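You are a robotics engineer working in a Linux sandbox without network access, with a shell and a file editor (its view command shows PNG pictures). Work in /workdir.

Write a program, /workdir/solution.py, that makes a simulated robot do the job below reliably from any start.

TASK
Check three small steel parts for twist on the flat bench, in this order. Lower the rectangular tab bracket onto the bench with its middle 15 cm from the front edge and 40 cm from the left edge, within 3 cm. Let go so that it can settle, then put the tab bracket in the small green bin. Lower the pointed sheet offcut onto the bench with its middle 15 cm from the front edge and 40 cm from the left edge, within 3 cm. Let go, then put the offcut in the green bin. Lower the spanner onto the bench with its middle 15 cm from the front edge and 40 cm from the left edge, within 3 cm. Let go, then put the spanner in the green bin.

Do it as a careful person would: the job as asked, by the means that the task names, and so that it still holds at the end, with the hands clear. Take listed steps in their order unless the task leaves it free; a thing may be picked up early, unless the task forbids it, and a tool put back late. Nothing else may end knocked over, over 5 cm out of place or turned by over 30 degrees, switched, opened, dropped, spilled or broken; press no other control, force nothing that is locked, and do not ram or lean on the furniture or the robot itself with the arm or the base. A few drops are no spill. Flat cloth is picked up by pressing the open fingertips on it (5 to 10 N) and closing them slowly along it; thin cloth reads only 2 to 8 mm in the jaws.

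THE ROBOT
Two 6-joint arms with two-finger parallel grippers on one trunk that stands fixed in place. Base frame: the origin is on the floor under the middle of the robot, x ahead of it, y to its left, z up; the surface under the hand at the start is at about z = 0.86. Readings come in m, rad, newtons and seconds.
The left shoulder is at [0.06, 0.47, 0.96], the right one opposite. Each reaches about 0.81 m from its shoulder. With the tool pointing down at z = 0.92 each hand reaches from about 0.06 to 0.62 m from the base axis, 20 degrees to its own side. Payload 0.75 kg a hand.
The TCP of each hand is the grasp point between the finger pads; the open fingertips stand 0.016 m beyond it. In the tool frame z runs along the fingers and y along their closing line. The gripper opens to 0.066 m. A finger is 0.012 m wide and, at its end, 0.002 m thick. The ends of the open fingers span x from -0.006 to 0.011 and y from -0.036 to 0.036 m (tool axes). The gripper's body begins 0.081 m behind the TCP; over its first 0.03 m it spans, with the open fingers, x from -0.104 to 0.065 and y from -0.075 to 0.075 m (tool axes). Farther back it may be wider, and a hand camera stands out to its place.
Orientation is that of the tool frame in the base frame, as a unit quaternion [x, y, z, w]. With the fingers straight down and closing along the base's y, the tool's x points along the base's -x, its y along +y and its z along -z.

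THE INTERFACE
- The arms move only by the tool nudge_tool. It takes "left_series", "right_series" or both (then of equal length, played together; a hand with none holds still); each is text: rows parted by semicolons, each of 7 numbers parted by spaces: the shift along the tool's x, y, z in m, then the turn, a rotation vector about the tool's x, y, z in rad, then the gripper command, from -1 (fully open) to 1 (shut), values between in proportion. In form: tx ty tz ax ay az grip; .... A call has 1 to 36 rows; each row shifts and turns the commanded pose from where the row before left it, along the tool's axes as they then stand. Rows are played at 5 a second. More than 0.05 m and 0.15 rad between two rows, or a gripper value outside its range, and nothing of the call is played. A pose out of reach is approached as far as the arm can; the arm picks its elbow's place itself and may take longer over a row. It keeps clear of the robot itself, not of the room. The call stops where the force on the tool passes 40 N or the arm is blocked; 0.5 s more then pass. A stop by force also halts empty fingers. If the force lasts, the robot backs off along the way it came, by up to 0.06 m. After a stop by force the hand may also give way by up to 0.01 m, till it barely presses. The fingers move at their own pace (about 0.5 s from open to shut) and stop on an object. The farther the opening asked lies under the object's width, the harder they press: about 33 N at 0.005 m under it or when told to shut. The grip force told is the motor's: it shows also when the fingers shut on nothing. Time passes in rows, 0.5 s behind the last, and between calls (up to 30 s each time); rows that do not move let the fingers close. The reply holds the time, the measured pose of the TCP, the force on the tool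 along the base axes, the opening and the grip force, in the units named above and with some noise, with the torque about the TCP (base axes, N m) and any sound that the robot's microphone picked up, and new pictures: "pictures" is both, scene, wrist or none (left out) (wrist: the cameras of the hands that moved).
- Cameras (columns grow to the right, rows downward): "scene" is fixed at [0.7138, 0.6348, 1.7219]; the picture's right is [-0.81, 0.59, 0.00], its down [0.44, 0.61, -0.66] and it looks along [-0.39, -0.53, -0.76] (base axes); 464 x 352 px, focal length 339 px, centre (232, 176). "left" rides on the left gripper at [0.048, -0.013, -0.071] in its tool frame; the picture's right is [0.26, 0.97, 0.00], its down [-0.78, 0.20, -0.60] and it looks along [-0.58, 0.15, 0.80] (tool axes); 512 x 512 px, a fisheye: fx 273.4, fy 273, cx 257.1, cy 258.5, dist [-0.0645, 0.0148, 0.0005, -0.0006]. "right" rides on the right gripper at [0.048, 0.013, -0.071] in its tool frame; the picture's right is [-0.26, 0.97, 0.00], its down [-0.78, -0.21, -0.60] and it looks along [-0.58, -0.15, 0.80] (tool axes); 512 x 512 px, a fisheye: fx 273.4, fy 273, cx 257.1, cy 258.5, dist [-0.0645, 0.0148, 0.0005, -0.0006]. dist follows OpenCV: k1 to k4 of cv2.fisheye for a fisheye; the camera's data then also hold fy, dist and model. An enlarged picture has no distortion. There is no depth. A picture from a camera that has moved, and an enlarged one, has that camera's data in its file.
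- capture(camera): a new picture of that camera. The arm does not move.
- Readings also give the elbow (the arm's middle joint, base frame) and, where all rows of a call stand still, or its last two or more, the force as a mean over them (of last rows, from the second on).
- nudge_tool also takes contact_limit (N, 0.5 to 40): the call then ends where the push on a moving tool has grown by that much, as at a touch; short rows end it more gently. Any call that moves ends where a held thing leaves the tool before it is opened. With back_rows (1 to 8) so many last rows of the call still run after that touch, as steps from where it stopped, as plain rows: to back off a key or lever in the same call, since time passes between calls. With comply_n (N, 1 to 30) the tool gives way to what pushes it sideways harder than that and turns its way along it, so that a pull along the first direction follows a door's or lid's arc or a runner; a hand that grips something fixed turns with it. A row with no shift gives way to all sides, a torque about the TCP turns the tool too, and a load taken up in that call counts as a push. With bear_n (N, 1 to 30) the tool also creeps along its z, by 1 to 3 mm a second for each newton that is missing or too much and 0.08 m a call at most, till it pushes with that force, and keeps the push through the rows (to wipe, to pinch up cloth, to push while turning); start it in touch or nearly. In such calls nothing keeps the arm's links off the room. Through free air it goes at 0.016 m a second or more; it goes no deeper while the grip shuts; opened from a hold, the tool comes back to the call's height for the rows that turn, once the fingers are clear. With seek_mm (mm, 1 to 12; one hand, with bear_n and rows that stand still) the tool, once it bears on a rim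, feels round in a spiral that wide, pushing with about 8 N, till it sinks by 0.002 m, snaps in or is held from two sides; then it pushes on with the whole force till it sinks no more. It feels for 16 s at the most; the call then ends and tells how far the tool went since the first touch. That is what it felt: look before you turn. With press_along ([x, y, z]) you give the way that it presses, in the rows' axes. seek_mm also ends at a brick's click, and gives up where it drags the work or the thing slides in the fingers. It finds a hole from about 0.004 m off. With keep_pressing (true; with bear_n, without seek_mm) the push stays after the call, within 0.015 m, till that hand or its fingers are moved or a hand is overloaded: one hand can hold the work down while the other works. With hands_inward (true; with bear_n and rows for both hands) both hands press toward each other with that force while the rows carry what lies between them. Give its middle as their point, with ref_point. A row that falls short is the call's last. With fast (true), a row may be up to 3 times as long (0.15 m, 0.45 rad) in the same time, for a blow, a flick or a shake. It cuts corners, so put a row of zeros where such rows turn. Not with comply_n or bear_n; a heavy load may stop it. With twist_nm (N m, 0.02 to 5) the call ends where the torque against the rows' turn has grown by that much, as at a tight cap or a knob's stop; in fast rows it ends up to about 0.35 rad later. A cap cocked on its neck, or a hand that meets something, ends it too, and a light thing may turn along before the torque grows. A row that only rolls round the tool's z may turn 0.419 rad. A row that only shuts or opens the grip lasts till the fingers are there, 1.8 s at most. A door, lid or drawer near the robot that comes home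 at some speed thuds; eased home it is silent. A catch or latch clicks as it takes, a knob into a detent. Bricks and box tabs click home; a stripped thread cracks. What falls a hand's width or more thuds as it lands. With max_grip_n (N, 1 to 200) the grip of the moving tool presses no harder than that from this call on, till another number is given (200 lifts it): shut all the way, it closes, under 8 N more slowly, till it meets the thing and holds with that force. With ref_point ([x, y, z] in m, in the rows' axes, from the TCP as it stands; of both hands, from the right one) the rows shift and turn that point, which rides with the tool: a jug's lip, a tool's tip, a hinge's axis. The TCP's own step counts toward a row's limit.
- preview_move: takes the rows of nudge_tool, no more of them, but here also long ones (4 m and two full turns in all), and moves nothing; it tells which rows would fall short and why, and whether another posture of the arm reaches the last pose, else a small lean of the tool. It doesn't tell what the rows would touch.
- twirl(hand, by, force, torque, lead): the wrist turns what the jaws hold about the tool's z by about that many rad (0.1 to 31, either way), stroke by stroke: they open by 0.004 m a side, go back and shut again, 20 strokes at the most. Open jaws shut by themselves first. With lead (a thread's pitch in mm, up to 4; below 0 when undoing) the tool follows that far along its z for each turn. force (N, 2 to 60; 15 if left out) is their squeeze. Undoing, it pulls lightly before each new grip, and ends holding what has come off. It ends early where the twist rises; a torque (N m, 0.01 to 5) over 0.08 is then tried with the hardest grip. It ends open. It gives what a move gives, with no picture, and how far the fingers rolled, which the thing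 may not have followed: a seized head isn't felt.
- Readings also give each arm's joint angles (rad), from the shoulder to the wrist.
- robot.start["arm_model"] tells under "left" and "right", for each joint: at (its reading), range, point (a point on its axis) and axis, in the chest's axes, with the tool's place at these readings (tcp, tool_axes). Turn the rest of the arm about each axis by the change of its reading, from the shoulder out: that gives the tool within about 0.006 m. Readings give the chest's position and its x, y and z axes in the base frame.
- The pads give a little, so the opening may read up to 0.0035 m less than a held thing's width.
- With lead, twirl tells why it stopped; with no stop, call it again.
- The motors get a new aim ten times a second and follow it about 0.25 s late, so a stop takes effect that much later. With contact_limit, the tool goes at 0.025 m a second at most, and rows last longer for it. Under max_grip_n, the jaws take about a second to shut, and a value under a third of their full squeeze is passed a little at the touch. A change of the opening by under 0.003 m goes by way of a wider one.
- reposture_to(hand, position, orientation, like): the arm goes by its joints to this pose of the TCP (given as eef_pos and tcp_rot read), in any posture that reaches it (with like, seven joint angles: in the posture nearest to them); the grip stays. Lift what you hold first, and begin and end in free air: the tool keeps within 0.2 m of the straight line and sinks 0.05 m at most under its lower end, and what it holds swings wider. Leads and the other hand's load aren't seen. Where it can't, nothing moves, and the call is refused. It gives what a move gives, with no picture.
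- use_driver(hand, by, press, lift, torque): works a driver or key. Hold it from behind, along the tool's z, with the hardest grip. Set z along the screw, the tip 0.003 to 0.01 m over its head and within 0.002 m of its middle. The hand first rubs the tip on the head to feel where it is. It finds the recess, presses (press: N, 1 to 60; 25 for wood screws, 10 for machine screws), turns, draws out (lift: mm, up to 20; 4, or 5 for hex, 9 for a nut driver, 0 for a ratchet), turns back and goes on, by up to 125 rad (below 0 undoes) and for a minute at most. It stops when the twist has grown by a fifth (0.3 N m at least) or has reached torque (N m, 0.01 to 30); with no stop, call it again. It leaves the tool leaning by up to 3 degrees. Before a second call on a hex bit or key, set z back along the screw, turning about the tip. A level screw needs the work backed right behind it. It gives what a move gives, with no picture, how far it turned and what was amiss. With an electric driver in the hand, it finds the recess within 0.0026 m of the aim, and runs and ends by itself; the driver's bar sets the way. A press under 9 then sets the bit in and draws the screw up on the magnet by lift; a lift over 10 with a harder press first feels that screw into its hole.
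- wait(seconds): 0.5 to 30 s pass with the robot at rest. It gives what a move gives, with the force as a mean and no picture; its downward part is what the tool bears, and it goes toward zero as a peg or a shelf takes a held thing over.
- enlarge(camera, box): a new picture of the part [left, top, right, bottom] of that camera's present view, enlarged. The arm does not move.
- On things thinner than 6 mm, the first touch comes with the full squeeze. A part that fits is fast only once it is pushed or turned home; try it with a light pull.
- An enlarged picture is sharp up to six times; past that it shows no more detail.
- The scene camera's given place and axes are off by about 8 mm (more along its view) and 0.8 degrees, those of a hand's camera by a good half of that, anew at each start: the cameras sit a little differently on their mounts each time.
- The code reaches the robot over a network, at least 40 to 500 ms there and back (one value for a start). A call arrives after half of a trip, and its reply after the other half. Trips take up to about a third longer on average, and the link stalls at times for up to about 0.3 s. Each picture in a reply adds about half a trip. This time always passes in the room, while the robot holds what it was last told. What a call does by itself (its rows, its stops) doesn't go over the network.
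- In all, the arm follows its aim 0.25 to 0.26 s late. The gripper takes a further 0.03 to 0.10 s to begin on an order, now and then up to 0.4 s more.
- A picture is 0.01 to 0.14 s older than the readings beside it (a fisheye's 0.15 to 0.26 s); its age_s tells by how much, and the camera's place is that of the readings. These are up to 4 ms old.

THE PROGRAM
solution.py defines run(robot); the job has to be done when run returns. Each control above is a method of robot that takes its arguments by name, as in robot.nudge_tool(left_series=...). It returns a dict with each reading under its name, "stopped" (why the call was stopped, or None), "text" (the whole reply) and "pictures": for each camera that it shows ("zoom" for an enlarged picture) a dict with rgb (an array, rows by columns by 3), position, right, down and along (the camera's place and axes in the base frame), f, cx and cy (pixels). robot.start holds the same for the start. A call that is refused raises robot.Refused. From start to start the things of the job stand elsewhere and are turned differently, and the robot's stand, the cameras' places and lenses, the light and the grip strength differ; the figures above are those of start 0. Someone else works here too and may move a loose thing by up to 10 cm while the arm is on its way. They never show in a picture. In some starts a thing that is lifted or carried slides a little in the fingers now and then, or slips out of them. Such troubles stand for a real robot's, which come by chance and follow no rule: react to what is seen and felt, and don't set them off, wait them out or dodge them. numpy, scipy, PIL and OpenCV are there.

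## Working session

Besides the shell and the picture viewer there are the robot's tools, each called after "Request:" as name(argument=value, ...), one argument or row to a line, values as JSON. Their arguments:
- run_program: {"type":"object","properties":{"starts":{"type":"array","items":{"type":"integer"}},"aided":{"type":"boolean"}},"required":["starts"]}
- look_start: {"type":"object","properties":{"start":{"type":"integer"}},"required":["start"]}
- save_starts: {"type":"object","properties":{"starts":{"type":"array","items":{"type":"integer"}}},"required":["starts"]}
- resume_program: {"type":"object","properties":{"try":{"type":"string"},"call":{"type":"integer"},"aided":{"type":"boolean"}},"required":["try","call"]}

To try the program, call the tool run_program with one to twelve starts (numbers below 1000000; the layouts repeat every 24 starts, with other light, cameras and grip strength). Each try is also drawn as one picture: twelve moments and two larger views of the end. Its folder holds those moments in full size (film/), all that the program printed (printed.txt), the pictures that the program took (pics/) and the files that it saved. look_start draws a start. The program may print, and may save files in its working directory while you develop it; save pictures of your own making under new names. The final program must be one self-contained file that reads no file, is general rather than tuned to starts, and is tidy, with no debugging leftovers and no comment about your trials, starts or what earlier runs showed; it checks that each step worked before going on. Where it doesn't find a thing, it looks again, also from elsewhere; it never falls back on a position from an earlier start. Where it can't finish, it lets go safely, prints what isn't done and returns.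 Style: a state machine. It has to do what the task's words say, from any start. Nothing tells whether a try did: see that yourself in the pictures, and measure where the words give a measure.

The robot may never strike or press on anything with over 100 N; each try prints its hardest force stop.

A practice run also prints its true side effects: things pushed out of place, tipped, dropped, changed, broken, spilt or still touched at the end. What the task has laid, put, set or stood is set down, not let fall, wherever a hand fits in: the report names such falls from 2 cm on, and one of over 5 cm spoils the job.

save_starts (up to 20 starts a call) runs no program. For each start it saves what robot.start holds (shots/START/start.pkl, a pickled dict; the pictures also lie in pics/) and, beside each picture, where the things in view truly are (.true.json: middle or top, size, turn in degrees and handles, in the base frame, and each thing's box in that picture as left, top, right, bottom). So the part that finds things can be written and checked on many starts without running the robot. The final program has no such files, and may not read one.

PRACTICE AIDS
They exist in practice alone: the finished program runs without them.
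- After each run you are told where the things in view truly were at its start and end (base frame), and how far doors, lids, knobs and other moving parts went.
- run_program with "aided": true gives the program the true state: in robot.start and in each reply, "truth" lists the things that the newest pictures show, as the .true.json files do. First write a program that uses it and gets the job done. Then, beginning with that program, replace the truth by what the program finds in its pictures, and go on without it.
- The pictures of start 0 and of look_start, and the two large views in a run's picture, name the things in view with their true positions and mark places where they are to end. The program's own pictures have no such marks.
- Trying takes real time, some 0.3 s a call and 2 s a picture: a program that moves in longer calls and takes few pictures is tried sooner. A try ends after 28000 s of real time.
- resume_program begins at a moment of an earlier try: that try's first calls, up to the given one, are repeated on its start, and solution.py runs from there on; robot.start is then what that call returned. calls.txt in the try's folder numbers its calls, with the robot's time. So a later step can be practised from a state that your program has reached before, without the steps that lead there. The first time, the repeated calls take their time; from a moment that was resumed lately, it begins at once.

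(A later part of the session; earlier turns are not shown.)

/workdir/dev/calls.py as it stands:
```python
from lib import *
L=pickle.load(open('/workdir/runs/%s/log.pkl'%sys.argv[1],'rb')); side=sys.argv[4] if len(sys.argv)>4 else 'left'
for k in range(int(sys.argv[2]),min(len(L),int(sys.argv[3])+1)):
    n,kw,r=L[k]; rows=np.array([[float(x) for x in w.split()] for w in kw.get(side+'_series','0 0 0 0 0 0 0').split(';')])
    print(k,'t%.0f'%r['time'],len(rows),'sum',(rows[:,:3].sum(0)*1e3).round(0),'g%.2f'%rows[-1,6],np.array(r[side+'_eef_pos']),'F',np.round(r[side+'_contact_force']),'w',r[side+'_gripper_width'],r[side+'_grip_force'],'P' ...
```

```bash
cd /workdir && sed -n 420,900p solution.py
```

```text
    "bin", BIN_TOP, 0.75,
    [np.vstack(pair) for pair in zip(*(lines(rectangle(*half), BIN_TOP, 0.01) for half in (BIN_OUTSIDE, BIN_INSIDE)))],
    [],
    [(-0.095, -0.083, -0.07, 0.07, BIN_TOP), (0.083, 0.095, -0.07, 0.07, BIN_TOP),
     (-0.095, 0.095, -0.07, -0.058, BIN_TOP), (-0.095, 0.095, 0.058, 0.07, BIN_TOP)],
    [])
BRACKET = Shape(
    "bracket", 0.003, 0.7,
    lines([(0.031, 0.016), (-0.035, 0.016), (-0.035, -0.016), (0.031, -0.016)], 0.003)
    + [arc(-0.019, 0, 0.0045, 0.003, 0, 5.5, 8)],
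    [np.vstack([line((x, -0.012, 0.022), (x, 0.012, 0.022)) for x in (0.032, 0.035)])],
    [(-0.035, 0.035, -0.016, 0.016, 0.003), (0.032, 0.035, -0.016, 0.016, 0.022)],
    [Grip((0.0335, 0, 0.012), 0, 0.003, 0.003), Grip((0.006, 0, 0.002), math.pi / 2, 0.032, cost=0.3)])
OFFCUT = Shape(
    "offcut", 0.002, 0.75,
    lines([(-0.0345, -0.0125), (0.0375, -0.0155), (0.0225, 0.0155), (-0.0345, -0.0112)], 0.002),
    [],
    [(-0.0375, 0.0, -0.015, 0.005, 0.002), (0.0, 0.0375, -0.0155, 0.0155, 0.002),
     (-0.038, -0.036, -0.0135, -0.0075, 0.012)],
    [Grip((-0.037, -0.0105, 0.007), 0, 0.002, 0.002), Grip((0.0, -0.005, 0.001), math.radians(101), 0.018, cost=0.8)])
SHANK = np.array([(-0.064, 0.0061, -0.0062), (-0.03, 0.0060, -0.0061), (0.0, 0.0062, -0.0064),
                  (0.036, 0.0066, -0.0071), (0.056, 0.0076, -0.0084)])
SPANNER = Shape(
    "spanner", 0.005, 0.58,
    [np.vstack(lines(SHANK[:, (0, side)], 0.004, 0.005)) for side in (1, 2)]
    + [arc(-0.0765, 0, 0.0104, 0.007, 0.5, math.tau - 0.5, 14),
       np.vstack([arc(0.0743, 0.0013, 0.0149, 0.005, *span, 6) for span in ((1.0, 2.3), (-2.2, -0.7))])],
    [arc(-0.0765, 0, 0.007, 0.008, 0, 5.7, 10),
     np.vstack([line((0.071, 0.0074, 0.005), (0.083, 0.0104, 0.005)),
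                line((0.073, -0.0057, 0.005), (0.087, -0.0021, 0.005))])],
    [(-0.087, -0.066, -0.0105, 0.0105, 0.009), (-0.066, 0.06, -0.008, 0.008, 0.006),
     (0.06, 0.087, -0.015, 0.016, 0.007)],
    [Grip((x, 0, 0.003), math.pi / 2, 0.014, cost=cost) for x, cost in ((0.004, 0.0), (-0.011, 0.4), (0.019, 0.4))])
SHAPES = {shape.name: shape for shape in (BIN, BRACKET, OFFCUT, SPANNER)}
PARTS = ("bracket", "offcut", "spanner")


# ---------------------------------------------------------------- finding things

DIRECTIONS = 16
# How freely a fit may turn about and shift along x, y and z.
ON_BENCH = np.array([1e-4, 1e-4, 0.2, 0.01, 0.01, 1e-5])
ROUGHLY_ON_BENCH = np.array([0.003, 0.003, 0.2, 0.01, 0.01, 0.001])
IN_FINGERS = np.array([0.003, 0.03, 0.005, 0.003, 0.0005, 0.0005])


@dataclass
class Sighting:
    shape: Shape
    frame: np.ndarray
    quality: float        # the share of the visible edges that were found
    seen: float           # the share of the edges that were in view

    @property
    def place(self):
        return self.frame[:2, 3]


def edge_maps(views, grid):
    """For each direction, how clearly an edge runs that way near each second cell of the grid."""
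    total, weights = np.zeros((DIRECTIONS, *grid.shape), np.float32), np.zeros(grid.shape, np.float32)
    for view in views:
        pixels, grain = view.pixels(grid.points), view.grain(grid.points)
        weight = cv2.erode((view.sees(pixels) & (grain < 0.0025)).astype(np.uint8), np.ones((3, 3))) / (1e3 * grain)
        picture = blur(view.sample(view.smooth, pixels), 0.6)
        along_x, along_y = (cv2.Sobel(picture, cv2.CV_32F, k, 1 - k) / 8 for k in (0, 1))
        energy = (along_x ** 2 + along_y ** 2).mean(2) + 1e-9
        cosine, sine = (along_y ** 2 - along_x ** 2).mean(2) / energy, -2 * (along_x * along_y).mean(2) / energy
        strength = (np.clip((np.sqrt(energy) - 0.04) / 0.1, 0, 1) * weight).astype(np.float32)
        for k, angle in enumerate(np.arange(DIRECTIONS) * math.tau / DIRECTIONS):
            total[k] += strength * np.maximum(cosine * math.cos(angle) + sine * math.sin(angle), 0) ** 3
        weights += weight
    maps = np.where(weights > 0, total / (weights + 1e-9), 0.3)
    return [cv2.dilate(layer, np.ones((3, 3)))[::2, ::2].copy() for layer in maps]


def candidates(views, shape, low, high, count):
    """The poses between low and high where the shape's outline fits the pictures best."""
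    rim = math.ceil(shape.radius / 0.002) + 1
    grid = Grid(np.subtract(low, 0.002 * rim), np.add(high, 0.002 * rim), 0.001, BENCH_Z + shape.level)
    maps = edge_maps(views, grid)
    rows, columns = np.subtract(maps[0].shape, 2 * rim)
    best, best_yaw = np.zeros((2, rows, columns), np.float32)
    for yaw in np.arange(0, math.tau, 0.0024 / shape.radius):
        scores = []
        for edge in shape.edges:
            cells = rim + np.rint(carry(flat_pose(0, 0, yaw), edge[:, :3])[:, :2] / 0.002).astype(int)
            ways = np.rint((np.arctan2(edge[:, 4], edge[:, 3]) + yaw) * DIRECTIONS / math.pi).astype(int) % DIRECTIONS
            scores.append(sum(maps[k][i:i + rows, j:j + columns] for k, (i, j) in zip(ways, cells)) / len(edge))
        score = 0.65 * np.mean(scores, 0) + 0.35 * np.min(scores, 0)
        best_yaw[score > best] = yaw
        np.maximum(best, score, out=best)
    peaks = np.argwhere((best == cv2.dilate(best, np.ones((5, 5)))) & (best > 0.25))
    peaks = peaks[np.argsort(-best[tuple(peaks.T)])[:count]]
    return [flat_pose(*(low + 0.002 * peak), best_yaw[tuple(peak)]) for peak in peaks]


def nearest_edges(view, frame, model, reach):
    """For each model point: the nearest picture edge across it, its normal, and whether it is in view and found."""
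    pixels = view.pixels(carry(frame, model[:, :3]))
    along = unit(view.pixels(carry(frame, model[:, :3] + 0.001 * model[:, 3:])) - pixels)
    normal = along[:, ::-1] * (-1, 1)
    offsets = np.arange(-2 * math.ceil(reach) - 3, 2 * math.ceil(reach) + 4) / 2
    across = pixels[:, None] + offsets[:, None] * normal[:, None]
    strips = [view.sample(view.smooth, across + shift * along[:, None]) for shift in (-1.5, 0, 1.5)]
    profile = np.mean(strips, 0)
    slope = np.sqrt(((profile[:, 2:] - profile[:, :-2]) ** 2).mean(2))
    skewed = np.sqrt(((strips[2] - strips[0]) ** 2).mean(2))[:, 2:-2] / 3
    before, here, after = slope[:, :-2], slope[:, 1:-1], slope[:, 2:]
    peak = (here >= before) & (here > after) & (here > 0.07) & (skewed < 0.35 * here) & view.sees(across[:, 2:-2])
    merit = peak * np.sqrt(np.minimum(here, 0.8))
    merit = merit * np.exp(-0.8 * (offsets[2:-2] / reach) ** 2)
    pick = np.arange(len(model)), merit.argmax(1)
    offset = offsets[2:-2][pick[1]] + (before - after)[pick] / np.minimum((before - 2 * here + after)[pick], -1e-6) / 4
    visible = view.sees(pixels[None])[0]
    return pixels + offset[:, None] * normal, normal, visible, visible & (merit[pick] > 0)


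def fit(view, shape, start, freedom=ON_BENCH, axes=None):
    """Moves the shape from start onto the picture's edges, along and about its own axes or the given ones."""
    groups, axes = shape.edges + shape.details, start if axes is None else axes
    model, change = np.vstack(groups), np.zeros(6)
    pixel = np.linalg.norm(start[:3, 3] - view.camera[:3, 3]) / view.lens["f"]

    def placed(values):
        return axes @ nudged(np.eye(4), values * freedom) @ inverse(axes) @ start

    def gaps(values):
        return ((view.pixels(carry(placed(values), model[:, :3])) - targets) * normal).sum(1)

    def misfit(values):
        scaled = 3 * gaps(values)[found] / reach
        return np.r_[np.sign(scaled) * np.sqrt(np.log1p(scaled ** 2)) * reach / 3, values]

    for reach in np.maximum(np.array((0.004, 0.0025, 0.0015, 0.001)) / pixel, 2):
        targets, normal, visible, found = nearest_edges(view, placed(change), model, reach)
        change = least_squares(misfit, change, max_nfev=8).x
    hits = found & (np.abs(gaps(change)) < max(0.9, 0.0007 / pixel))
    ends = np.cumsum([len(group) for group in groups])[:-1]
    shares = [hit.sum() / shown.sum() for hit, shown in zip(np.split(hits, ends), np.split(visible, ends))
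              if shown.mean() > 0.4]
    return Sighting(shape, placed(change), sum(shares) / max(len(shares), 1), len(shares) / len(groups))


def inside(bin_frame, points):
    return np.all(np.abs(carry(inverse(bin_frame), points)[..., :2]) < BIN_INSIDE + 0.003, axis=-1)


def green_share(view, points):
    pixels = view.pixels(points.reshape(1, -1, 3))
    rgb = view.sample(view.rgb, pixels)[view.sees(pixels)]
    return np.count_nonzero(rgb[:, 1] > 1.15 * rgb[:, ::2].mean(1)) / (len(rgb) + 2)


def green_as_bin(view, frame):
    """Checks that the picture is green where the bin would be, and that the green ends at its sides."""
    eye = carry(inverse(frame), view.camera[:3, 3])
    for side in lines(rectangle(*BIN_OUTSIDE + 0.008), BIN_TOP, 0.008):
        facing_camera = np.cross(eye - side[0, :3], side[0, 3:])[2] > 0
        if green_share(view, carry(frame, side[:, :3] * (1, 1, not facing_camera))) > 0.35:
            return False
    return green_share(view, carry(frame, Grid(-BIN_OUTSIDE, BIN_OUTSIDE, 0.01, BIN_TOP).points)) > 0.45


def search(views, shape, low, high, bin_frame=None):
    """The best sighting of the shape with its middle between low and high, or None."""
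    best, best_merit = None, 0.0
    for frame in candidates(views, shape, np.array(low), np.array(high), 6):
        near = [view for view in views if view.grain(frame[:3, 3]) < 0.0022]
        if shape is BIN:
            fits = [fit(view, BIN, frame, ROUGHLY_ON_BENCH) for view in near if green_as_bin(view, frame)]
        else:
            floor = BIN_FLOOR if bin_frame is not None and inside(bin_frame, frame[:3, 3]) else 0.0
            fits = [fit(view, shape, raised(frame, floor)) for view in near]
        fits = sorted((one for one in fits if one.seen > 0.6), key=lambda one: -one.quality * one.seen ** 0.3)
        if fits and fits[0].quality >= shape.needs + 0.15 * (1 - fits[0].seen):
            merit = fits[0].quality * fits[0].seen ** 0.3 + 0.1 * sum(one.quality for one in fits[1:3])
            if merit > best_merit:
                best, best_merit = fits[0], merit
    return best


def find_corner(views):
    """The bench's front left corner, with x toward the back, or None."""
    grid = Grid((0.1, -0.15), (0.7, 0.9), 0.002)
    steps, count = np.zeros((2, *grid.shape), np.float32), np.zeros(grid.shape, np.float32)
    for view in views:
        pixels = view.pixels(grid.points)
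        shown = cv2.erode((view.sees(pixels) & (view.grain(grid.points) < 0.004)).astype(np.uint8), np.ones((5, 5)))
        level = blur(np.log(view.sample(view.grey, pixels) + 10), 1.0)
        steps += shown * np.clip(np.gradient(level), -0.12, 0.12)
        count += shown
    steps /= count + 0.5

    def strongest(step, frames, along):
        cells = (carry(np.array(frames), along)[..., :2] - grid.low) / grid.step
        scores = View.sample(step, cells[..., ::-1]).mean(1)
        return frames[scores.argmax()], scores.max()

    front, front_score = strongest(
        steps[0], [flat_pose(x, 0.25, yaw) for x in np.arange(0.15, 0.5, 0.002) for yaw in np.arange(-0.1, 0.1, 0.005)],
        np.linspace((0, -0.25, 0), (0, 0.25, 0), 50))
    corner, left_score = strongest(-steps[1], [front @ flat_pose(0, y, 0, 0) for y in np.arange(0.15, 0.6, 0.002)],
                                   np.linspace((0.01, 0, 0), (0.19, 0, 0), 30))
    return corner if min(front_score, left_score) > 0.025 else None


# ---------------------------------------------------------------- the hand

# How far a joint's command must turn back before friction lets the joint follow.
DEAD_BAND = np.array([0.003, 0.028, 0.008, 0.002, 0.003, 0.003])
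BAND_BELOW = np.array([0.0015, 0.024, 0.004, 0.001, 0.0015, 0.0015])
TOUCH, SQUEEZE = 3.0, 60.0    # newtons; a limit on the squeeze makes the fingers shut gently


class Stopped(Exception):
    """The robot ended a move early."""


class Hand:
    """One arm with its gripper and camera. Poses given and returned are true ones, not readings."""

    def __init__(self, robot, side):
        self.robot, self.side, self.reply = robot, side, robot.start
        self.chain = Chain(robot.start, side)
        self.errors, self.calibrated = np.zeros(12), False
        self.opening = FULL_OPENING
        self.slack = BAND_BELOW.copy()
        self.aim = self.angles

    def readings(self, reply):
        rotation = Rotation.from_quat(reply[self.side + "_tcp_rot"]).as_matrix()
        angles = np.array(reply[self.side + "_joint angles"])[self.chain.moving]
        return angles, pose(rotation, reply[self.side + "_eef_pos"])

    def true_pose(self, angles, read, errors):
        return self.chain.forward(angles + errors[:6])[0] @ inverse(self.chain.forward(angles)[0]) @ read

    @property
    def angles(self):
        return self.readings(self.reply)[0]

    @property
    def tool(self):
        return self.true_pose(*self.readings(self.reply), self.errors)

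    @property
    def tips(self):
        return carry(self.tool, (0, 0, TIP))

    @property
    def width(self):
        return self.reply[self.side + "_gripper_width"]

    def between(self, start, end, step):
        """Poses along the straight line to end, with the wrist kept off its stops."""
        start, end = (np.r_[np.hstack(self.chain.split(p)), p[:3, 3]] for p in (start, end))
        way = end - start
        count = math.ceil(max(np.linalg.norm(way[4:]) / step, np.linalg.norm(way[:4]) / (3.3 * step), 1))
        return [pose(turn(s[:3]) @ turn(s[3] * UP) @ DOWNWARD, s[4:]) for s in np.linspace(start, end, count + 1)[1:]]

    def play(self, aims, picture=False, **options):
        """Commands these joint angles, one row each."""
        grip = np.clip(1 - 2 * self.opening / FULL_OPENING, -1, 1)
        aims = aims + aims[-1:] * (2 if picture else 0)
        poses = [self.chain.forward(aim)[0] for aim in [self.aim] + aims]
        rows = []
        for row in (inverse(a) @ b for a, b in zip(poses, poses[1:])):
            parts = math.ceil(max(np.linalg.norm(row[:3, 3]) / 0.048, np.linalg.norm(turn_vector(row)) / 0.145, 1))
            rows += [" ".join(f"{v:.6f}" for v in (*row[:3, 3] / parts, *turn_vector(row) / parts, grip))] * parts
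        for first in range(0, len(rows), 36):
            shown = "wrist" if picture and first + 36 >= len(rows) else "none"
            self.reply = self.robot.nudge_tool(**{self.side + "_series": "; ".join(rows[first:first + 36])},
                                               pictures=shown, **options)
            if self.reply["stopped"]:
                self.aim, self.slack = self.angles, BAND_BELOW.copy()
                raise Stopped(self.reply["stopped"])
        self.aim = aims[-1]

    def move(self, target, step=0.03, picture=False):
        """Goes from where the tool truly is to target, leading each joint by its dead band."""
        start = angles = self.chain.solve(self.tool, self.angles + self.errors[:6])
        lead, aims, before = np.zeros(6), [], self.angles
        for waypoint in self.chain.within_reach(np.array(self.between(self.tool, target, step)))[0]:
            following = self.chain.solve(waypoint, angles)
            change, angles = following - angles, following
            lead = np.where(change > 0.001, DEAD_BAND - self.slack, np.where(change < -0.001, -self.slack, lead))
            aims.append(self.aim + angles - start + lead)
        taken_up = aims[-1] - self.aim
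        self.play(aims, picture)
        self.slack = np.clip(self.slack + taken_up - (self.angles - before), 0, DEAD_BAND)

    def lower(self, target, longest=0.02):
        """Steers down to the height of target in ever shorter steps, unless it is borne up on the way."""
        held_up = []
        for _ in range(20):
            height = self.tips[2] - carry(target, (0, 0, TIP))[2]
            if height < 0.002 or (len(held_up) > 1 and sum(held_up) > 0.009):
                break
            step = min(height, 0.005 if held_up else max(0.005, min(longest, 0.5 * height)))
            before = self.tips[2]
            self.move(raised(target, height - step), step=0.008)
            progress = before - self.tips[2]
            held_up = held_up + [step - progress] if progress < 0.35 * step else []

    def lift(self, target, picture=False):
        """Goes up to target, and again if the soft joints leave it short."""
        for _ in range(3):
            if self.tips[2] > carry(target, (0, 0, TIP))[2] - 0.005:
                break
            self.move(target, step=0.012, picture=picture)

    def touch(self, lowest):
        """Sinks straight down with a light push; returns True if it is borne up before the tips get to lowest."""
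        resting = 0
        for _ in range(20):
            height, angles = self.tips[2], self.angles
            self.play([self.aim] * 5, bear_n=TOUCH, press_along=[float(-v) for v in self.tool[2, :3]])
            self.aim = self.aim + self.angles - angles
            resting = resting + 1 if height - self.tips[2] < 0.0005 else 0
            if resting == 2 or self.tips[2] < lowest:
                break
        return resting == 2

    def set_fingers(self, opening):
        self.opening = min(opening, FULL_OPENING)
        self.play([self.aim] * 3, max_grip_n=SQUEEZE)

    def look(self):
        if self.side not in (self.reply.get("pictures") or ()):
            self.play([self.aim], picture=True)
        return View(self, self.reply)


# ---------------------------------------------------------------- planning

ROLL_LIMIT = 2.7
LEANS = np.radians([0, 7, -7, 13, -13, 18, -18, 22, -22, 26, -26])
RELEASE_GAP = 0.007
BODY = np.vstack([edge[:, :3] for corners, z in (
    (rectangle(0.023, 0.075), -0.072), (rectangle(0.034, 0.075), -0.094),
    (np.add(rectangle(0.011, 0.026), (0.054, 0)), -0.067), (np.add(rectangle(0.024, 0.026), (-0.084, 0)), -0.09))
    for edge in lines(corners, z, 0.014)] + [[(x, y, -0.072) for x, y in rectangle(0.023, 0.075)]])


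def gripper_points(opening):
    """Points on the outside of the fingers and of the gripper's body, in the tool frame."""
    fingers = [np.linspace(a, b, 6, endpoint=False) for side in (1, -1)
               for corners in [finger_corners(opening, side)] for a, b in zip(corners, corners[1:])]
    return np.vstack([np.reshape(fingers, (-1, 3)), BODY])


def gaps_beside(block, points):
    """Each point's level distance to the block; below 0 it is over or in it."""
    (x0, x1, y0, y1, _), x, y = block, points[..., 0], points[..., 1]
    return np.maximum(np.maximum(x0 - x, x - x1), np.maximum(y0 - y, y - y1))


def gaps_to(things, points):
    """Each point's distance to the nearest of the things; below 0 it is inside one."""
    gaps = np.full(points.shape[:-1], 1.0)
    for thing in things:
        local = carry(inverse(thing.frame), points)
        for block in thing.shape.blocks:
            gaps = np.minimum(gaps, np.maximum(gaps_beside(block, local), local[..., 2] - block[4]))
    return gaps


def crowding(gap, wanted):
    return (np.maximum(wanted - gap, 0) / wanted) ** 2


@dataclass
class Hold:
    grip: Grip
    tool: np.ndarray      # the tool's pose in the part's frame
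    opening: float        # of the fingers, on the way to the part
    cost: float


@dataclass
class Plan:
    hand: Hand
    hold: Hold
    goal: np.ndarray      # the part's pose once it is set down
    cost: float
    purpose: str = ""     # "check", "bin", "aside" or "back"


def holds_of(shape):
    for grip, half_turn, lean in itertools.product(shape.grips, (0, math.pi), LEANS):
        rotation = turn((grip.closing - math.pi / 2 + half_turn) * UP) @ DOWNWARD @ turn((0, lean, 0))
        depth = (grip.point[2] - grip.landing - 0.0065 * abs(math.sin(lean))) / math.cos(lean)
        tool = pose(rotation, grip.point) @ pose(position=(-0.0015, 0, depth - TIP))
        yield Hold(grip, tool, grip.width + 0.02, grip.cost + 2 * lean ** 2)


def strain(hand, tools, free_lean):
    """The cost of these tool poses to the arm; endless if the wrist can't roll so far or the tool must lean on."""
    roll, extra = np.abs(hand.chain.roll(tools)), hand.chain.within_reach(tools)[1]
    return np.where((roll > ROLL_LIMIT) | (extra > free_lean), np.inf, 0.3 * (roll / ROLL_LIMIT) ** 4 + 20 * extra ** 2)


def ways_to_pick(hand, part, others, corner):
    """The holds in which the hand can take the part where it lies, with what each costs."""
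    ways = []
    for hold in holds_of(part.shape):
        tool = part.frame @ hold.tool
        effort, options = hold.cost + strain(hand, tool[None], 0.02)[0], []
        for gap, narrowness in ((0.022, 0.0), (0.015, 0.08), (0.010, 0.2), (0.006, 0.5)) if effort < np.inf else ():
            points = carry(tool, gripper_points(hold.grip.width + gap))
            cost = effort + narrowness + crowding(gaps_to(others, points).min(), 0.006)
            if not hold.grip.landing:
                cost += min(0.3 * crowding(carry(inverse(corner), points[points[:, 2] < BENCH_Z + 0.012])[:, 0].min(
                    initial=1), 0.004), 1.0)
            options.append(Hold(hold.grip, hold.tool, hold.grip.width + gap, cost))
        ways += sorted(options, key=lambda option: option.cost)[:1]
    return ways


def best_plan(hand, shape, holds, goals, goal_costs, bin_seen, others):
    """The cheapest pairing of a hold with a goal pose, or None."""
    best = None
    for hold in sorted(holds, key=lambda one: one.cost):
        tools = goals @ hold.tool
        costs = hold.cost + goal_costs + strain(hand, tools, 0.17)
        keep = np.flatnonzero(costs < (best.cost if best else np.inf))
        if not len(keep):
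            continue
        gripper, part = gripper_points(hold.grip.width + RELEASE_GAP), carry(inverse(hold.tool), shape.outline)
        tools, costs = tools[keep], costs[keep]
        down = hand.chain.within_reach(tools)[0]
        dip = goals[keep, 2, 3] - carry(down, part)[..., 2].min(1)
        down[:, 2, 3] += dip
        costs += 60 * dip + np.minimum(crowding(gaps_to(others, carry(down, gripper)).min(1), 0.006), 0.8)
        wall_gap = gaps_to([bin_seen], carry(down, gripper)).min(1)
        for height in (0.02, 0.04):
            above = hand.chain.within_reach(raised(down, height))[0]
            wall_gap = np.minimum(wall_gap, gaps_to([bin_seen], carry(above, gripper)).min(1))
        costs += 2 * crowding(wall_gap, 0.009)
        if best is None or costs.min() < best.cost:
            best = Plan(hand, hold, goals[keep[costs.argmin()]], costs.min())
    return best


def stacking(lower, upper, frames):
    """The cost of laying one shape on or right beside another, at these frames in the other's; tall spots cost most."""
    points = carry(frames, upper.footprint)
    return sum(np.clip((0.008 - gaps_beside(block, points).min(1)) / 0.008, 0, 1) * 55 * block[4]
               for block in lower.blocks)


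def bench_goals(shape, frames, costs, things):
    """Goal poses on the bench at these places, in all directions, and what they cost."""
    turns = np.array([flat_pose(0, 0, yaw, 0) for yaw in np.radians(np.arange(0, 360, 15))])
    goals = (np.array(frames)[:, None] @ turns).reshape(-1, 4, 4)
    gaps = gaps_to(things, carry(goals, shape.footprint)).min(1)
    return goals, np.repeat(costs, len(turns)) + 1.5 * crowding(gaps, 0.025) + 10 * (gaps < 0.003)


def bin_goals(shape, bin_frame, earlier, later):
    """Goal poses on the bin's floor, and what they cost beside the things that go in earlier and later."""
    long, goals, costs = shape.radius > BIN_INSIDE[1], [], []
    for yaw in np.radians(np.arange(0, 360, 1 if long else 15)):
        points = carry(flat_pose(0, 0, yaw), shape.outline)[:, :2]
        middle, room = (points.max(0) + points.min(0)) / 2, BIN_INSIDE - np.ptp(points, axis=0) / 2
        for shift in [(0, 0)] if long else itertools.product(np.linspace(-0.8, 0.8, 7), np.linspace(-0.75, 0.75, 5)):
            gap = (room * (1 - np.abs(shift))).min()
            if gap > 0.002:
                goals.append(bin_frame @ flat_pose(*(room * shift - middle), yaw, BIN_FLOOR))
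                costs.append(-400 * gap if long else 2 * crowding(gap, 0.012))
    goals, piling = np.array(goals), np.zeros(len(goals))
    for thing in earlier:
        piling += stacking(thing.shape, shape, inverse(thing.frame) @ goals)
    for thing in later:
        piling += stacking(shape, thing.shape, np.linalg.inv(goals) @ thing.frame)
    return goals, np.subtract(costs, min(costs)) + piling - piling.min()


# ---------------------------------------------------------------- the job
```

```bash
cd /workdir && sed -n 900,1400p solution.py
```

```text
# Where each hand looks at the bench from: x, y, z, spin and lean in degrees.
SURVEYS = {
    "left": ((0.38, 0.50, 1.06, 0, 0), (0.40, 0.42, 1.02, 50, 0), (0.40, 0.32, 1.06, 0, 0), (0.42, 0.34, 1.00, -55, 0),
             (0.40, 0.26, 1.02, -110, 0), (0.40, 0.14, 1.02, -60, 10), (0.38, 0.04, 1.04, -35, 25)),
    "right": ((0.35, -0.30, 1.06, 0, 0), (0.38, -0.25, 1.03, 55, 0), (0.38, -0.15, 1.03, 110, 0),
              (0.37, -0.06, 1.04, 60, 15), (0.36, 0.00, 1.04, 10, 25), (0.36, 0.06, 1.02, 60, 30))}
SURVEY_SHIFTS = ((0, 0, 0), (-0.025, -0.05, -0.025), (0.02, 0.05, -0.025), (0.025, 0.0, 0.025))
AREAS = {"left": ((0.2, -0.25), (0.66, 0.66)), "right": ((0.2, -0.45), (0.66, 0.25))}
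PARKING = {"left": (0.30, 0.47, 1.12), "right": (0.30, -0.47, 1.12)}
HOVER = 0.085          # the fingertips' height on their way, clear of the bin
NEARBY = 0.125         # how far around its last place a thing is looked for
LAST_BIT = 0.011       # the height from which the hand feels its way down
EMPTY = 0.0006         # fingers that read less than this hold nothing
SETTLING = 1.5         # seconds
GOOD_PLAN = 1.8        # the cost up to which a plan is taken without looking for another way
MOST_PICKS, MOST_STATES = 12, 400


def moved(before, after):
    """How far the outline has moved between two sightings."""
    outline = before.shape.outline
    return np.linalg.norm(carry(before.frame, outline) - carry(after.frame, outline), axis=1).max()


def cheapest(plans, extra=lambda plan: 0):
    return min(filter(None, plans), key=lambda plan: plan.cost + extra(plan), default=None)


class Job:
    """The state machine. Each state does one step, checks it and returns the next state."""

    def __init__(self, robot):
        self.robot = robot
        self.hands = {side: Hand(robot, side) for side in ("left", "right")}
        self.hand = self.hands["left"]
        self.shifts = {side: itertools.cycle(SURVEY_SHIFTS) for side in self.hands}
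        self.corner = self.bin = self.plan = None
        self.on_bench = {}            # name: sighting
        self.in_bin = {}              # name: sighting in the bin's frame
        self.checked = []
        self.waiting = list(PARTS)
        self.due = self.name = None   # the part whose turn it is, and the one that is being handled
        self.picks, self.relays, self.failures = 0, 0, []
        self.held = None              # the part's pose in the tool frame, while it is in the fingers

    def run(self):
        state = self.start
        for _ in range(MOST_STATES):
            try:
                state = state()
            except (Stopped, self.robot.Refused) as trouble:
                print(f"a move was cut short: {trouble}")
                state = self.recover
            if state is None:
                break
        self.finish()

    # ---- what is known

    @property
    def part(self):
        return self.on_bench[self.name]

    @property
    def spot(self):
        return self.corner @ flat_pose(SPOT_FROM_FRONT, -SPOT_FROM_LEFT, 0, 0)

    def others(self):
        binned = [replace(one, frame=self.bin.frame @ one.frame) for one in self.in_bin.values()]
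        return binned + [one for name, one in self.on_bench.items() if name != self.name]

    def note(self, name, sighting):
        if name == "bin":
            yaw = yaw_of(sighting.frame)
            if self.bin and abs(wrap(yaw - yaw_of(self.bin.frame))) > math.pi / 2:
                yaw += math.pi
            self.bin = replace(sighting, frame=flat_pose(*sighting.place, yaw))
        else:
            self.on_bench[name] = sighting

    def see(self, name, views, low, high):
        low = np.clip(low, (self.corner[0, 3] - 0.01, -1), np.subtract(high, 0.01))
        sighting = search(views, SHAPES[name], low, high, self.bin.frame if self.bin else None)
        if sighting:
            self.note(name, sighting)
        return sighting

    def see_near(self, name, views, place, distance=NEARBY):
        return self.see(name, views, place - distance, place + distance)

    # ---- looking

    def look(self):
        """A view past whatever the hand holds."""
        view = self.hand.look()
        if self.held is not None:
            view.leave_out(carry(view.tool @ self.held, self.part.shape.outline))
        return view

    def rise(self, picture=False):
        self.hand.lift(raised(self.hand.tool, BENCH_Z + HOVER - self.hand.tips[2]), picture)

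    def park(self):
        self.rise()
        self.hand.move(self.hand.chain.outward_pose(PARKING[self.hand.side], 0, 0))

    def use(self, hand):
        if hand is not self.hand:
            self.park()
            self.hand = hand

    def survey(self):
        """Looks over the hand's side of the bench, each time from other places, and calibrates the hand if need be."""
        hand, views = self.hand, []
        self.rise()
        for shift in itertools.islice(self.shifts[hand.side], 3):
            for *position, spin, lean in SURVEYS[hand.side]:
                hand.move(hand.chain.outward_pose(np.add(position, shift), *np.radians((spin, lean))), picture=True)
                views.append(hand.look())
            hand.calibrated = hand.calibrated or calibrate(hand, views) > 150
            if hand.calibrated:
                break
        return views

    def look_around(self, name, place, distance=0.16):
        """Looks for a thing from above this place, from one side after the other."""
        hand, views = self.hand, []
        out = np.r_[place, 0] - hand.chain.shoulder * (1, 1, 0)
        position = hand.chain.shoulder * (1, 1, 0) + unit(out) * np.clip(np.linalg.norm(out), 0.25, 0.58)
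        self.rise()
        for roll, height in ((0, 0.16), (1.2, 0.13), (-1.2, 0.13)):
            spin = math.atan2(out[1], out[0]) + roll
            hand.move(hand.chain.outward_pose(position + (BENCH_Z + height) * UP, spin, 0), picture=True)
            views.append(self.look())
            sighting = self.see_near(name, views, place, distance)
            if sighting:
                return sighting
        return None

    def see_bin_again(self):
        """Refines the bin's place from the sides that the fingers leave in view, or else looks for it."""
        view = self.look()
        sighting = fit(view, BIN, self.bin.frame, ROUGHLY_ON_BENCH)
        if sighting.quality > BIN.needs - 0.2 * sighting.seen and green_as_bin(view, sighting.frame):
            self.note("bin", sighting)
            return sighting
        return self.see_near("bin", [view], self.bin.place) or self.look_around("bin", self.bin.place)

    def look_everywhere(self, name):
        for hand in 2 * sorted(self.hands.values(), key=lambda one: one is not self.hand):
            self.use(hand)
            sighting = self.see(name, self.survey(), *AREAS[hand.side])
            if sighting:
                return sighting
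        return None

    # ---- planning

    def holds_for(self, hand):
        """The ways in which this hand can take the part; those like one that has failed cost more."""
        holds = ways_to_pick(hand, self.part, self.others() + [self.bin], self.corner)
        for hold, plan in itertools.product(holds, self.failures):
            if plan.hand is hand and plan.hold.grip is hold.grip:
                hold.cost += 0.4 * (np.linalg.norm(difference(hold.tool, plan.hold.tool)[:3]) < 0.15)
        return holds

    def room_to_keep(self):
        """Where the parts that are still waiting would best lie in the bin."""
        kept = []
        for shape in (SHAPES[name] for name in reversed(self.waiting)):
            goals, costs = bin_goals(shape, self.bin.frame, self.others(), kept)
            for hand in self.hands.values():
                plan = best_plan(hand, shape, list(holds_of(shape)), goals, costs, self.bin, [])
                if plan and plan.cost < GOOD_PLAN:
                    kept.append(Sighting(shape, plan.goal, 1, 1))
                    break
        return kept

    def spot_goals(self, things):
        shifts = [(0, 0)] + [(0.012 * math.cos(a), 0.012 * math.sin(a)) for a in np.arange(8) * math.pi / 4]
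        goals, costs = bench_goals(SHAPES[self.due], [self.spot @ flat_pose(*shift, 0, 0) for shift in shifts],
                                   40 * np.linalg.norm(shifts, axis=1), things)
        turns = wrap(np.arctan2(goals[:, 1, 0], goals[:, 0, 0]) - yaw_of(self.on_bench[self.due].frame))
        return goals, costs + 0.05 * np.abs(turns)

    def in_the_way(self):
        """The waiting part, if there is one, that leaves the due one no room on the check spot."""
        return next((name for name in self.waiting if name in self.on_bench and self.due not in self.checked
                     and self.spot_goals([self.on_bench[name]])[1].min() > 1), None)

    def plan_to(self, hand, holds, purpose, goals, costs):
        plan = best_plan(hand, self.part.shape, holds, goals, costs, self.bin, self.others())
        return plan and replace(plan, purpose=purpose)

    def plan_aside(self, hand, holds, follow_ups=()):
        """A free place near the bench's front where the part can be taken up again, for one of these plans if given."""
        shape, things = self.part.shape, self.others() + [self.bin]
        front = carry(self.corner, (0, -self.corner[1, 3], 0))[0]
        places = [flat_pose(front + x, y, 0) for x in np.arange(0.03, 0.14, 0.02) for y in np.arange(-0.14, 0.3, 0.02)]
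        goals, costs = bench_goals(shape, places, np.zeros(len(places)), things)
        costs += 0.3 * crowding(carry(inverse(self.corner), carry(goals, shape.outline))[..., 0].min(1), 0.02)
        costs += 0.3 * crowding(goals[:, 0, 3] - front, 0.07)
        costs += 3 * crowding(np.linalg.norm(carry(goals, shape.footprint) - self.spot[:3, 3], axis=2).min(1), 0.06)
        costs += np.min([plan.cost + strain(plan.hand, raised(goals, 0.02) @ plan.hold.tool, 0.02) for plan
                         in follow_ups or [Plan(hand, hold, None, hold.cost) for hold in holds_of(shape)]], 0)
        return self.plan_to(hand, holds, "aside", goals, costs)

    def make_plan(self, hand, holds):
        """Takes the part to where it is due, or else to where another hand or hold can take over."""
        shape = self.part.shape
        if self.name != self.due:
            return self.plan_aside(hand, holds)
        if self.name in self.checked:
            errand = "bin", *bin_goals(shape, self.bin.frame, self.others(), self.room_to_keep())
        else:
            errand = "check", *self.spot_goals(self.others() + [self.bin])
        plan = self.plan_to(hand, holds, *errand)
        if plan and plan.cost < GOOD_PLAN:
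            return plan
        follow_ups = [self.plan_to(taker, [hold], *errand) for taker in self.hands.values() for hold in holds_of(shape)]
        relay = self.plan_aside(hand, holds, list(filter(None, follow_ups))) if any(follow_ups) else None
        return cheapest((plan, relay and replace(relay, cost=relay.cost + 0.2 + self.relays)))

    # ---- holding

    def still_there(self):
        """Refines the part's place from close by, unless the fingers hide it; returns False if it has moved."""
        view, before = self.hand.look(), self.part
        sighting = fit(view, before.shape, before.frame)
        if sighting.quality > 0.8 * before.shape.needs:
            self.note(self.name, sighting)
        elif not self.see_near(self.name, [view], before.place):
            return sighting.seen < 0.75
        return moved(before, self.part) < 0.007

    def still_held(self):
        """Measures how the part sits in the fingers; returns False if it is no longer there."""
        view, shape = self.hand.look(), self.part.shape
        sighting = fit(view, shape, view.tool @ self.held, IN_FINGERS, view.tool @ pose(position=(0, 0, TIP)))
        if sighting.quality > 0.8 * shape.needs and sighting.seen > 0.6:
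            self.held = inverse(view.tool) @ sighting.frame
        return self.hand.width > EMPTY

    def hanging(self, tool, height):
        """The tool's pose, moved up or down until the held part's lowest point is at this height over the bench."""
        for _ in range(3):
            leaning = self.hand.chain.within_reach(tool[None])[0][0]
            tool = raised(tool, BENCH_Z + height - carry(leaning @ self.held, self.part.shape.outline)[:, 2].min())
        return tool

    def over_goal(self, height):
        """The tool's pose with the held part at this height over its goal."""
        goal, tool = self.plan.goal, self.plan.goal @ self.plan.hold.tool
        part = tool @ self.held
        tool = goal @ inverse(flat_pose(*part[:2, 3], yaw_of(part))) @ tool
        return self.hanging(tool, goal[2, 3] - BENCH_Z + height)

    def carrying_height(self):
        way = np.linspace(self.hand.tips[:2], self.plan.goal[:2, 3], 10)
        return HOVER if np.linalg.norm(way - self.bin.place, axis=1).min() < 0.21 else 0.04

    def let_go(self, frame):
        """Opens the fingers a little and lifts them off the part, which is taken to lie at frame."""
        self.held = None
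        self.note(self.name, replace(self.part, frame=frame))
        self.hand.set_fingers(self.plan.hold.grip.width + (RELEASE_GAP if self.plan.purpose == "bin" else 0.012))
        self.rise(picture=True)

    def empty_hand(self):
        """Sets whatever is held down right where it is."""
        if self.held is not None:
            self.hand.touch(BENCH_Z - 0.01)
            self.let_go(self.hand.tool @ self.held)

    # ---- the states

    def start(self):
        views = []
        for _ in range(2):
            views += self.survey()
            self.corner = find_corner(views)
            if self.corner is not None:
                break
        if self.corner is None or not self.hand.calibrated:
            print("the bench could not be made out")
            return None
        if not (self.see("bin", views, *AREAS["left"]) or self.look_everywhere("bin")):
            print("the green bin was not found")
            return None
        for name in PARTS:
            self.see(name, views, *AREAS["left"])
        return self.next_part

    def next_part(self):
        if not self.waiting:
            return None
        self.due = self.name = self.waiting.pop(0)
        self.picks, self.relays, self.failures = 0, 0, []
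        return self.choose if self.name in self.on_bench else self.find

    def find(self):
        last = self.on_bench.pop(self.name, None)
        if (last and self.look_around(self.name, last.place)) or self.look_everywhere(self.name):
            return self.judge
        print(f"the {self.name} was not found")
        return self.next_part if self.name == self.due else self.choose

    def find_bin(self):
        if self.look_around("bin", self.bin.place) or self.look_everywhere("bin"):
            return self.find
        print("the green bin was not found again")
        return None

    def judge(self):
        """Decides what is left to do with the part where it was just seen."""
        if self.name not in self.checked or not inside(self.bin.frame, self.part.frame[:3, 3]):
            return self.choose
        sighting = self.on_bench.pop(self.name)
        self.in_bin[self.name] = replace(sighting, frame=inverse(self.bin.frame) @ sighting.frame)
        print(f"the {self.name} is in the bin")
        return self.next_part

    def choose(self):
        self.picks += 1
        self.name = self.in_the_way() or self.due
        plans = [self.make_plan(hand, holds) for hand in self.hands.values()
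                 for holds in [self.holds_for(hand)] if holds]
        self.plan = cheapest(plans, lambda plan: 0.3 * (plan.hand is not self.hand))
        if self.plan is None or self.picks > MOST_PICKS:
            return self.give_up
        if self.plan.hand is not self.hand:
            self.use(self.plan.hand)
            views = [] if self.hand.calibrated else self.survey()
            if views and self.see_near("bin", views, self.bin.place):
                self.see_near(self.name, views, self.part.place)
                return self.choose
        return self.approach

    def approach(self):
        hand, hold, expected = self.hand, self.plan.hold, self.part
        self.rise()
        hand.opening = hold.opening
        hand.move(raised(expected.frame @ hold.tool, HOVER), picture=True)
        if not self.see_near(self.name, [hand.look()], expected.place):
            if not self.look_around(self.name, expected.place):
                del self.on_bench[self.name]
                return self.find
            if moved(expected, self.part) > 0.012:
                return self.judge
            hand.move(raised(self.part.frame @ hold.tool, HOVER))
        return self.judge if moved(expected, self.part) > 0.012 else self.grasp

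    def grasp(self):
        hand, hold = self.hand, self.plan.hold
        hand.move(raised(self.part.frame @ hold.tool, 0.035), step=0.015, picture=True)
        if not self.still_there():
            return self.try_again
        hand.lower(raised(self.part.frame @ hold.tool, LAST_BIT))
        if not (self.still_there() and hand.touch(BENCH_Z - 0.01) and self.still_there()):
            return self.try_again
        off = carry(inverse(hand.tool) @ self.part.frame, hold.grip.point) - carry(inverse(hold.tool), hold.grip.point)
        if np.any(np.abs(off) > (0.004, (hold.opening - hold.grip.width) / 2, 0.009)):
            return self.try_again
        hand.set_fingers(0)
        if not max(hold.grip.width - 0.005, EMPTY) < hand.width < hold.grip.width + 0.006:
            hand.set_fingers(hold.opening)
            return self.try_again
        self.held = inverse(hold.tool)
        return self.lift

    def try_again(self):
        self.failures.append(self.plan)
        self.rise()
        return self.choose

    def lift(self):
        self.hand.lift(self.hanging(self.hand.tool, self.carrying_height()), picture=True)
        return self.carry_over if self.still_held() else self.lost

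    def carry_over(self):
        self.hand.move(self.hanging(self.over_goal(0), self.carrying_height()), step=0.02, picture=True)
        if not self.still_held():
            return self.lost
        return self.aim_at_bin if self.plan.purpose == "bin" else self.aim_at_bench

    def aim_at_bench(self):
        """Makes sure that nothing has been moved to where the part is to lie."""
        view, goal = self.look(), self.plan.goal
        for name in self.waiting:
            if name != self.name:
                self.see_near(name, [view], goal[:2, 3], 0.1)
        if self.plan.purpose != "back" and gaps_to(self.others(), carry(goal, self.part.shape.footprint)).min() < 0.002:
            return self.plan_anew
        return self.set_down

    def aim_at_bin(self):
        hand, before = self.hand, self.bin
        if not self.see_bin_again():
            return self.put_back
        if moved(before, self.bin) > 0.012:
            return self.plan_anew
        self.plan.goal = self.bin.frame @ inverse(before.frame) @ self.plan.goal
        entry = self.over_goal(BIN_TOP - BIN_FLOOR + 0.008)
        hand.lower(entry)
        for _ in range(3):
            miss = hand.tips - carry(entry, (0, 0, TIP))
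            if np.linalg.norm(miss[:2]) < 0.0018:
                break
            hand.move(raised(entry, miss[2] - 0.0015))
        return self.set_down

    def plan_anew(self):
        self.picks += 1
        plan = self.make_plan(self.hand, [self.plan.hold])
        if plan is None or self.picks > MOST_PICKS or (plan.purpose == "check" and self.in_the_way()):
            return self.put_back
        self.plan = plan
        return self.lift

    def put_back(self):
        """Takes the part to a free place, or else to where it lay, to begin anew."""
        plan = self.plan_aside(self.hand, [self.plan.hold])
        self.plan = replace(self.plan, goal=plan.goal if plan and plan.cost < GOOD_PLAN else self.part.frame,
                            purpose="back")
        return self.lift

    def set_down(self):
        hand, plan = self.hand, self.plan
        hand.lower(self.over_goal(LAST_BIT), longest=0.012)
        touched = hand.touch(BENCH_Z - 0.01)
        if not self.still_held():
            return self.lost
        underside = carry(hand.tool @ self.held, self.part.shape.footprint)[:, 2] - BENCH_Z
        if plan.purpose != "back" and (not touched or underside.min() > 0.025 or underside.max() > 0.045):
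            self.failures.append(plan)
            return self.put_back
        self.let_go(plan.goal)
        return {"bin": self.verify_in_bin, "back": self.find_bin}.get(plan.purpose, self.verify_on_bench)

    def verify_on_bench(self):
        place = self.plan.goal[:2, 3]
        if not (self.see_near(self.name, [self.look()], place, 0.04) or self.look_around(self.name, place)):
            return self.find
        self.relays += self.plan.purpose == "aside" and self.name == self.due
        off = np.linalg.norm(self.part.place - self.spot[:2, 3])
        if self.plan.purpose == "check" and off < 0.75 * SPOT_TOLERANCE:
            self.robot.wait(seconds=SETTLING)
            self.checked.append(self.name)
            print(f"the {self.name} has settled {1000 * off:.0f} mm from the check spot")
        return self.judge

    def verify_in_bin(self):
        """A part that was let go in the bin counts as there unless it shows elsewhere or the bin has moved."""
        before, place, view = self.bin, self.plan.goal[:2, 3], self.look()
        if not self.see_bin_again() or moved(before, self.bin) > 0.02:
            return self.find_bin
        if not self.see_near(self.name, [view], place, 0.04):
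            self.look_around(self.name, place)
        return self.judge

    def lost(self):
        print(f"the {self.name} slipped out of the fingers")
        self.let_go(flat_pose(*(self.hand.tool @ self.held)[:2, 3], 0))
        return self.find

    def recover(self):
        """Sorts things out after a move was cut short."""
        self.picks += 1
        if self.picks > MOST_PICKS:
            return self.give_up if self.name else None
        if self.held is not None:
            return self.lift if self.still_held() else self.lost
        if self.hand.opening == 0:
            self.hand.set_fingers(self.plan.hold.opening)
        return self.find if self.name else self.start

    def give_up(self):
        print(f"the {self.name} could not be taken where it is due")
        self.empty_hand()
        return self.next_part

    def finish(self):
        for step in (self.empty_hand, self.park):
            try:
                step()
            except (Stopped, self.robot.Refused) as trouble:
                print(f"a move was cut short: {trouble}")
        for name in PARTS:
            if name not in self.checked:
                print(f"not done: the {name} was not laid on the check spot")
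            if name not in self.in_bin:
                print(f"not done: the {name} is not in the bin")


def run(robot):
    Job(robot).run()
```

```bash
cd /workdir/dev && python calls.py 024_start149 128 142 2>&1 | cut -c1-260; cat ../runs/024_start149/printed.txt | head -30; grep -n "^13[5-9]\|^ 13[5-9]" ../runs/024_start149/calls.txt | cut -c1-300
```

```text
128 t269 2 sum [-2.  2. 15.] g-0.09 [0.3326 0.5131 0.8999] F [2. 0. 8.] w 0.0358 0.0  
129 t270 1 sum [-1.  1.  7.] g-0.09 [0.3333 0.5114 0.8927] F [3. 2. 8.] w 0.0358 0.0  
130 t270 1 sum [-0. -0.  6.] g-0.09 [0.3334 0.511  0.8866] F [2. 1. 8.] w 0.0358 0.1  
131 t272 3 sum [0. 0. 0.] g-0.09 [0.3331 0.5109 0.8862] F [3. 1. 5.] w 0.0358 0.1 P 
132 t274 5 sum [0. 0. 0.] g-0.09 [0.3328 0.5109 0.8813] F [3. 0. 7.] w 0.0358 0.1  
133 t275 5 sum [0. 0. 0.] g-0.09 [0.3322 0.5107 0.8767] F [ 4.  1. 12.] w 0.0358 0.2  
134 t277 5 sum [0. 0. 0.] g-0.09 [0.3323 0.5108 0.8766] F [ 1.  0. 11.] w 0.0358 0.0  
135 t279 5 sum [0. 0. 0.] g-0.09 [0.3323 0.5108 0.8766] F [ 0.  0. 11.] w 0.0358 0.2  
136 t280 3 sum [0. 0. 0.] g-0.09 [0.3323 0.5108 0.8766] F [ 0.  0. 10.] w 0.0358 0.7 P 
137 t281 3 sum [0. 0. 0.] g1.00 [0.3319 0.5107 0.8767] F [-6. -1. -2.] w 0.0128 28.5  stopped in row 1 (left hand): the force on the tool passed its limit a
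138 t283 3 sum [0. 0. 0.] g-0.09 [0.3319 0.5107 0.8767] F [2. 1. 3.] w 0.0355 0.1  
139 t285 7 sum [  3.  -3. -91.] g-0.09 [0.3313 0.5118 0.9598] F [-1.  0. -9.] w 0.0358 0.0  
140 t290 20 sum [  5.   4. -60.] g-0.09 [0.3332 0.5168 1.0209] F [ 2.  0. -8.] w 0.0358 0.1 P 
141 t295 20 sum [-4. -4. 67.] g-0.09 [0.3318 0.5122 0.9645] F [2. 1. 8.] w 0.0358 0.0 P 
142 t298 6 sum [-2.  2. 54.] g-0.09 [0.3315 0.5104 0.9096] F [2. 1. 7.] w 0.0358 0.1 P 
a move was cut short: stopped in row 1 (left hand): the forc {'grasp': 7, 'recover': 1, 'find': 1, 'look_around': 2}
135:135 278.9 s nudge_tool
136:136 280.1 s nudge_tool
137:137 281.4 s nudge_tool
138:138 282.9 s nudge_tool
139:139 285.0 s nudge_tool
```

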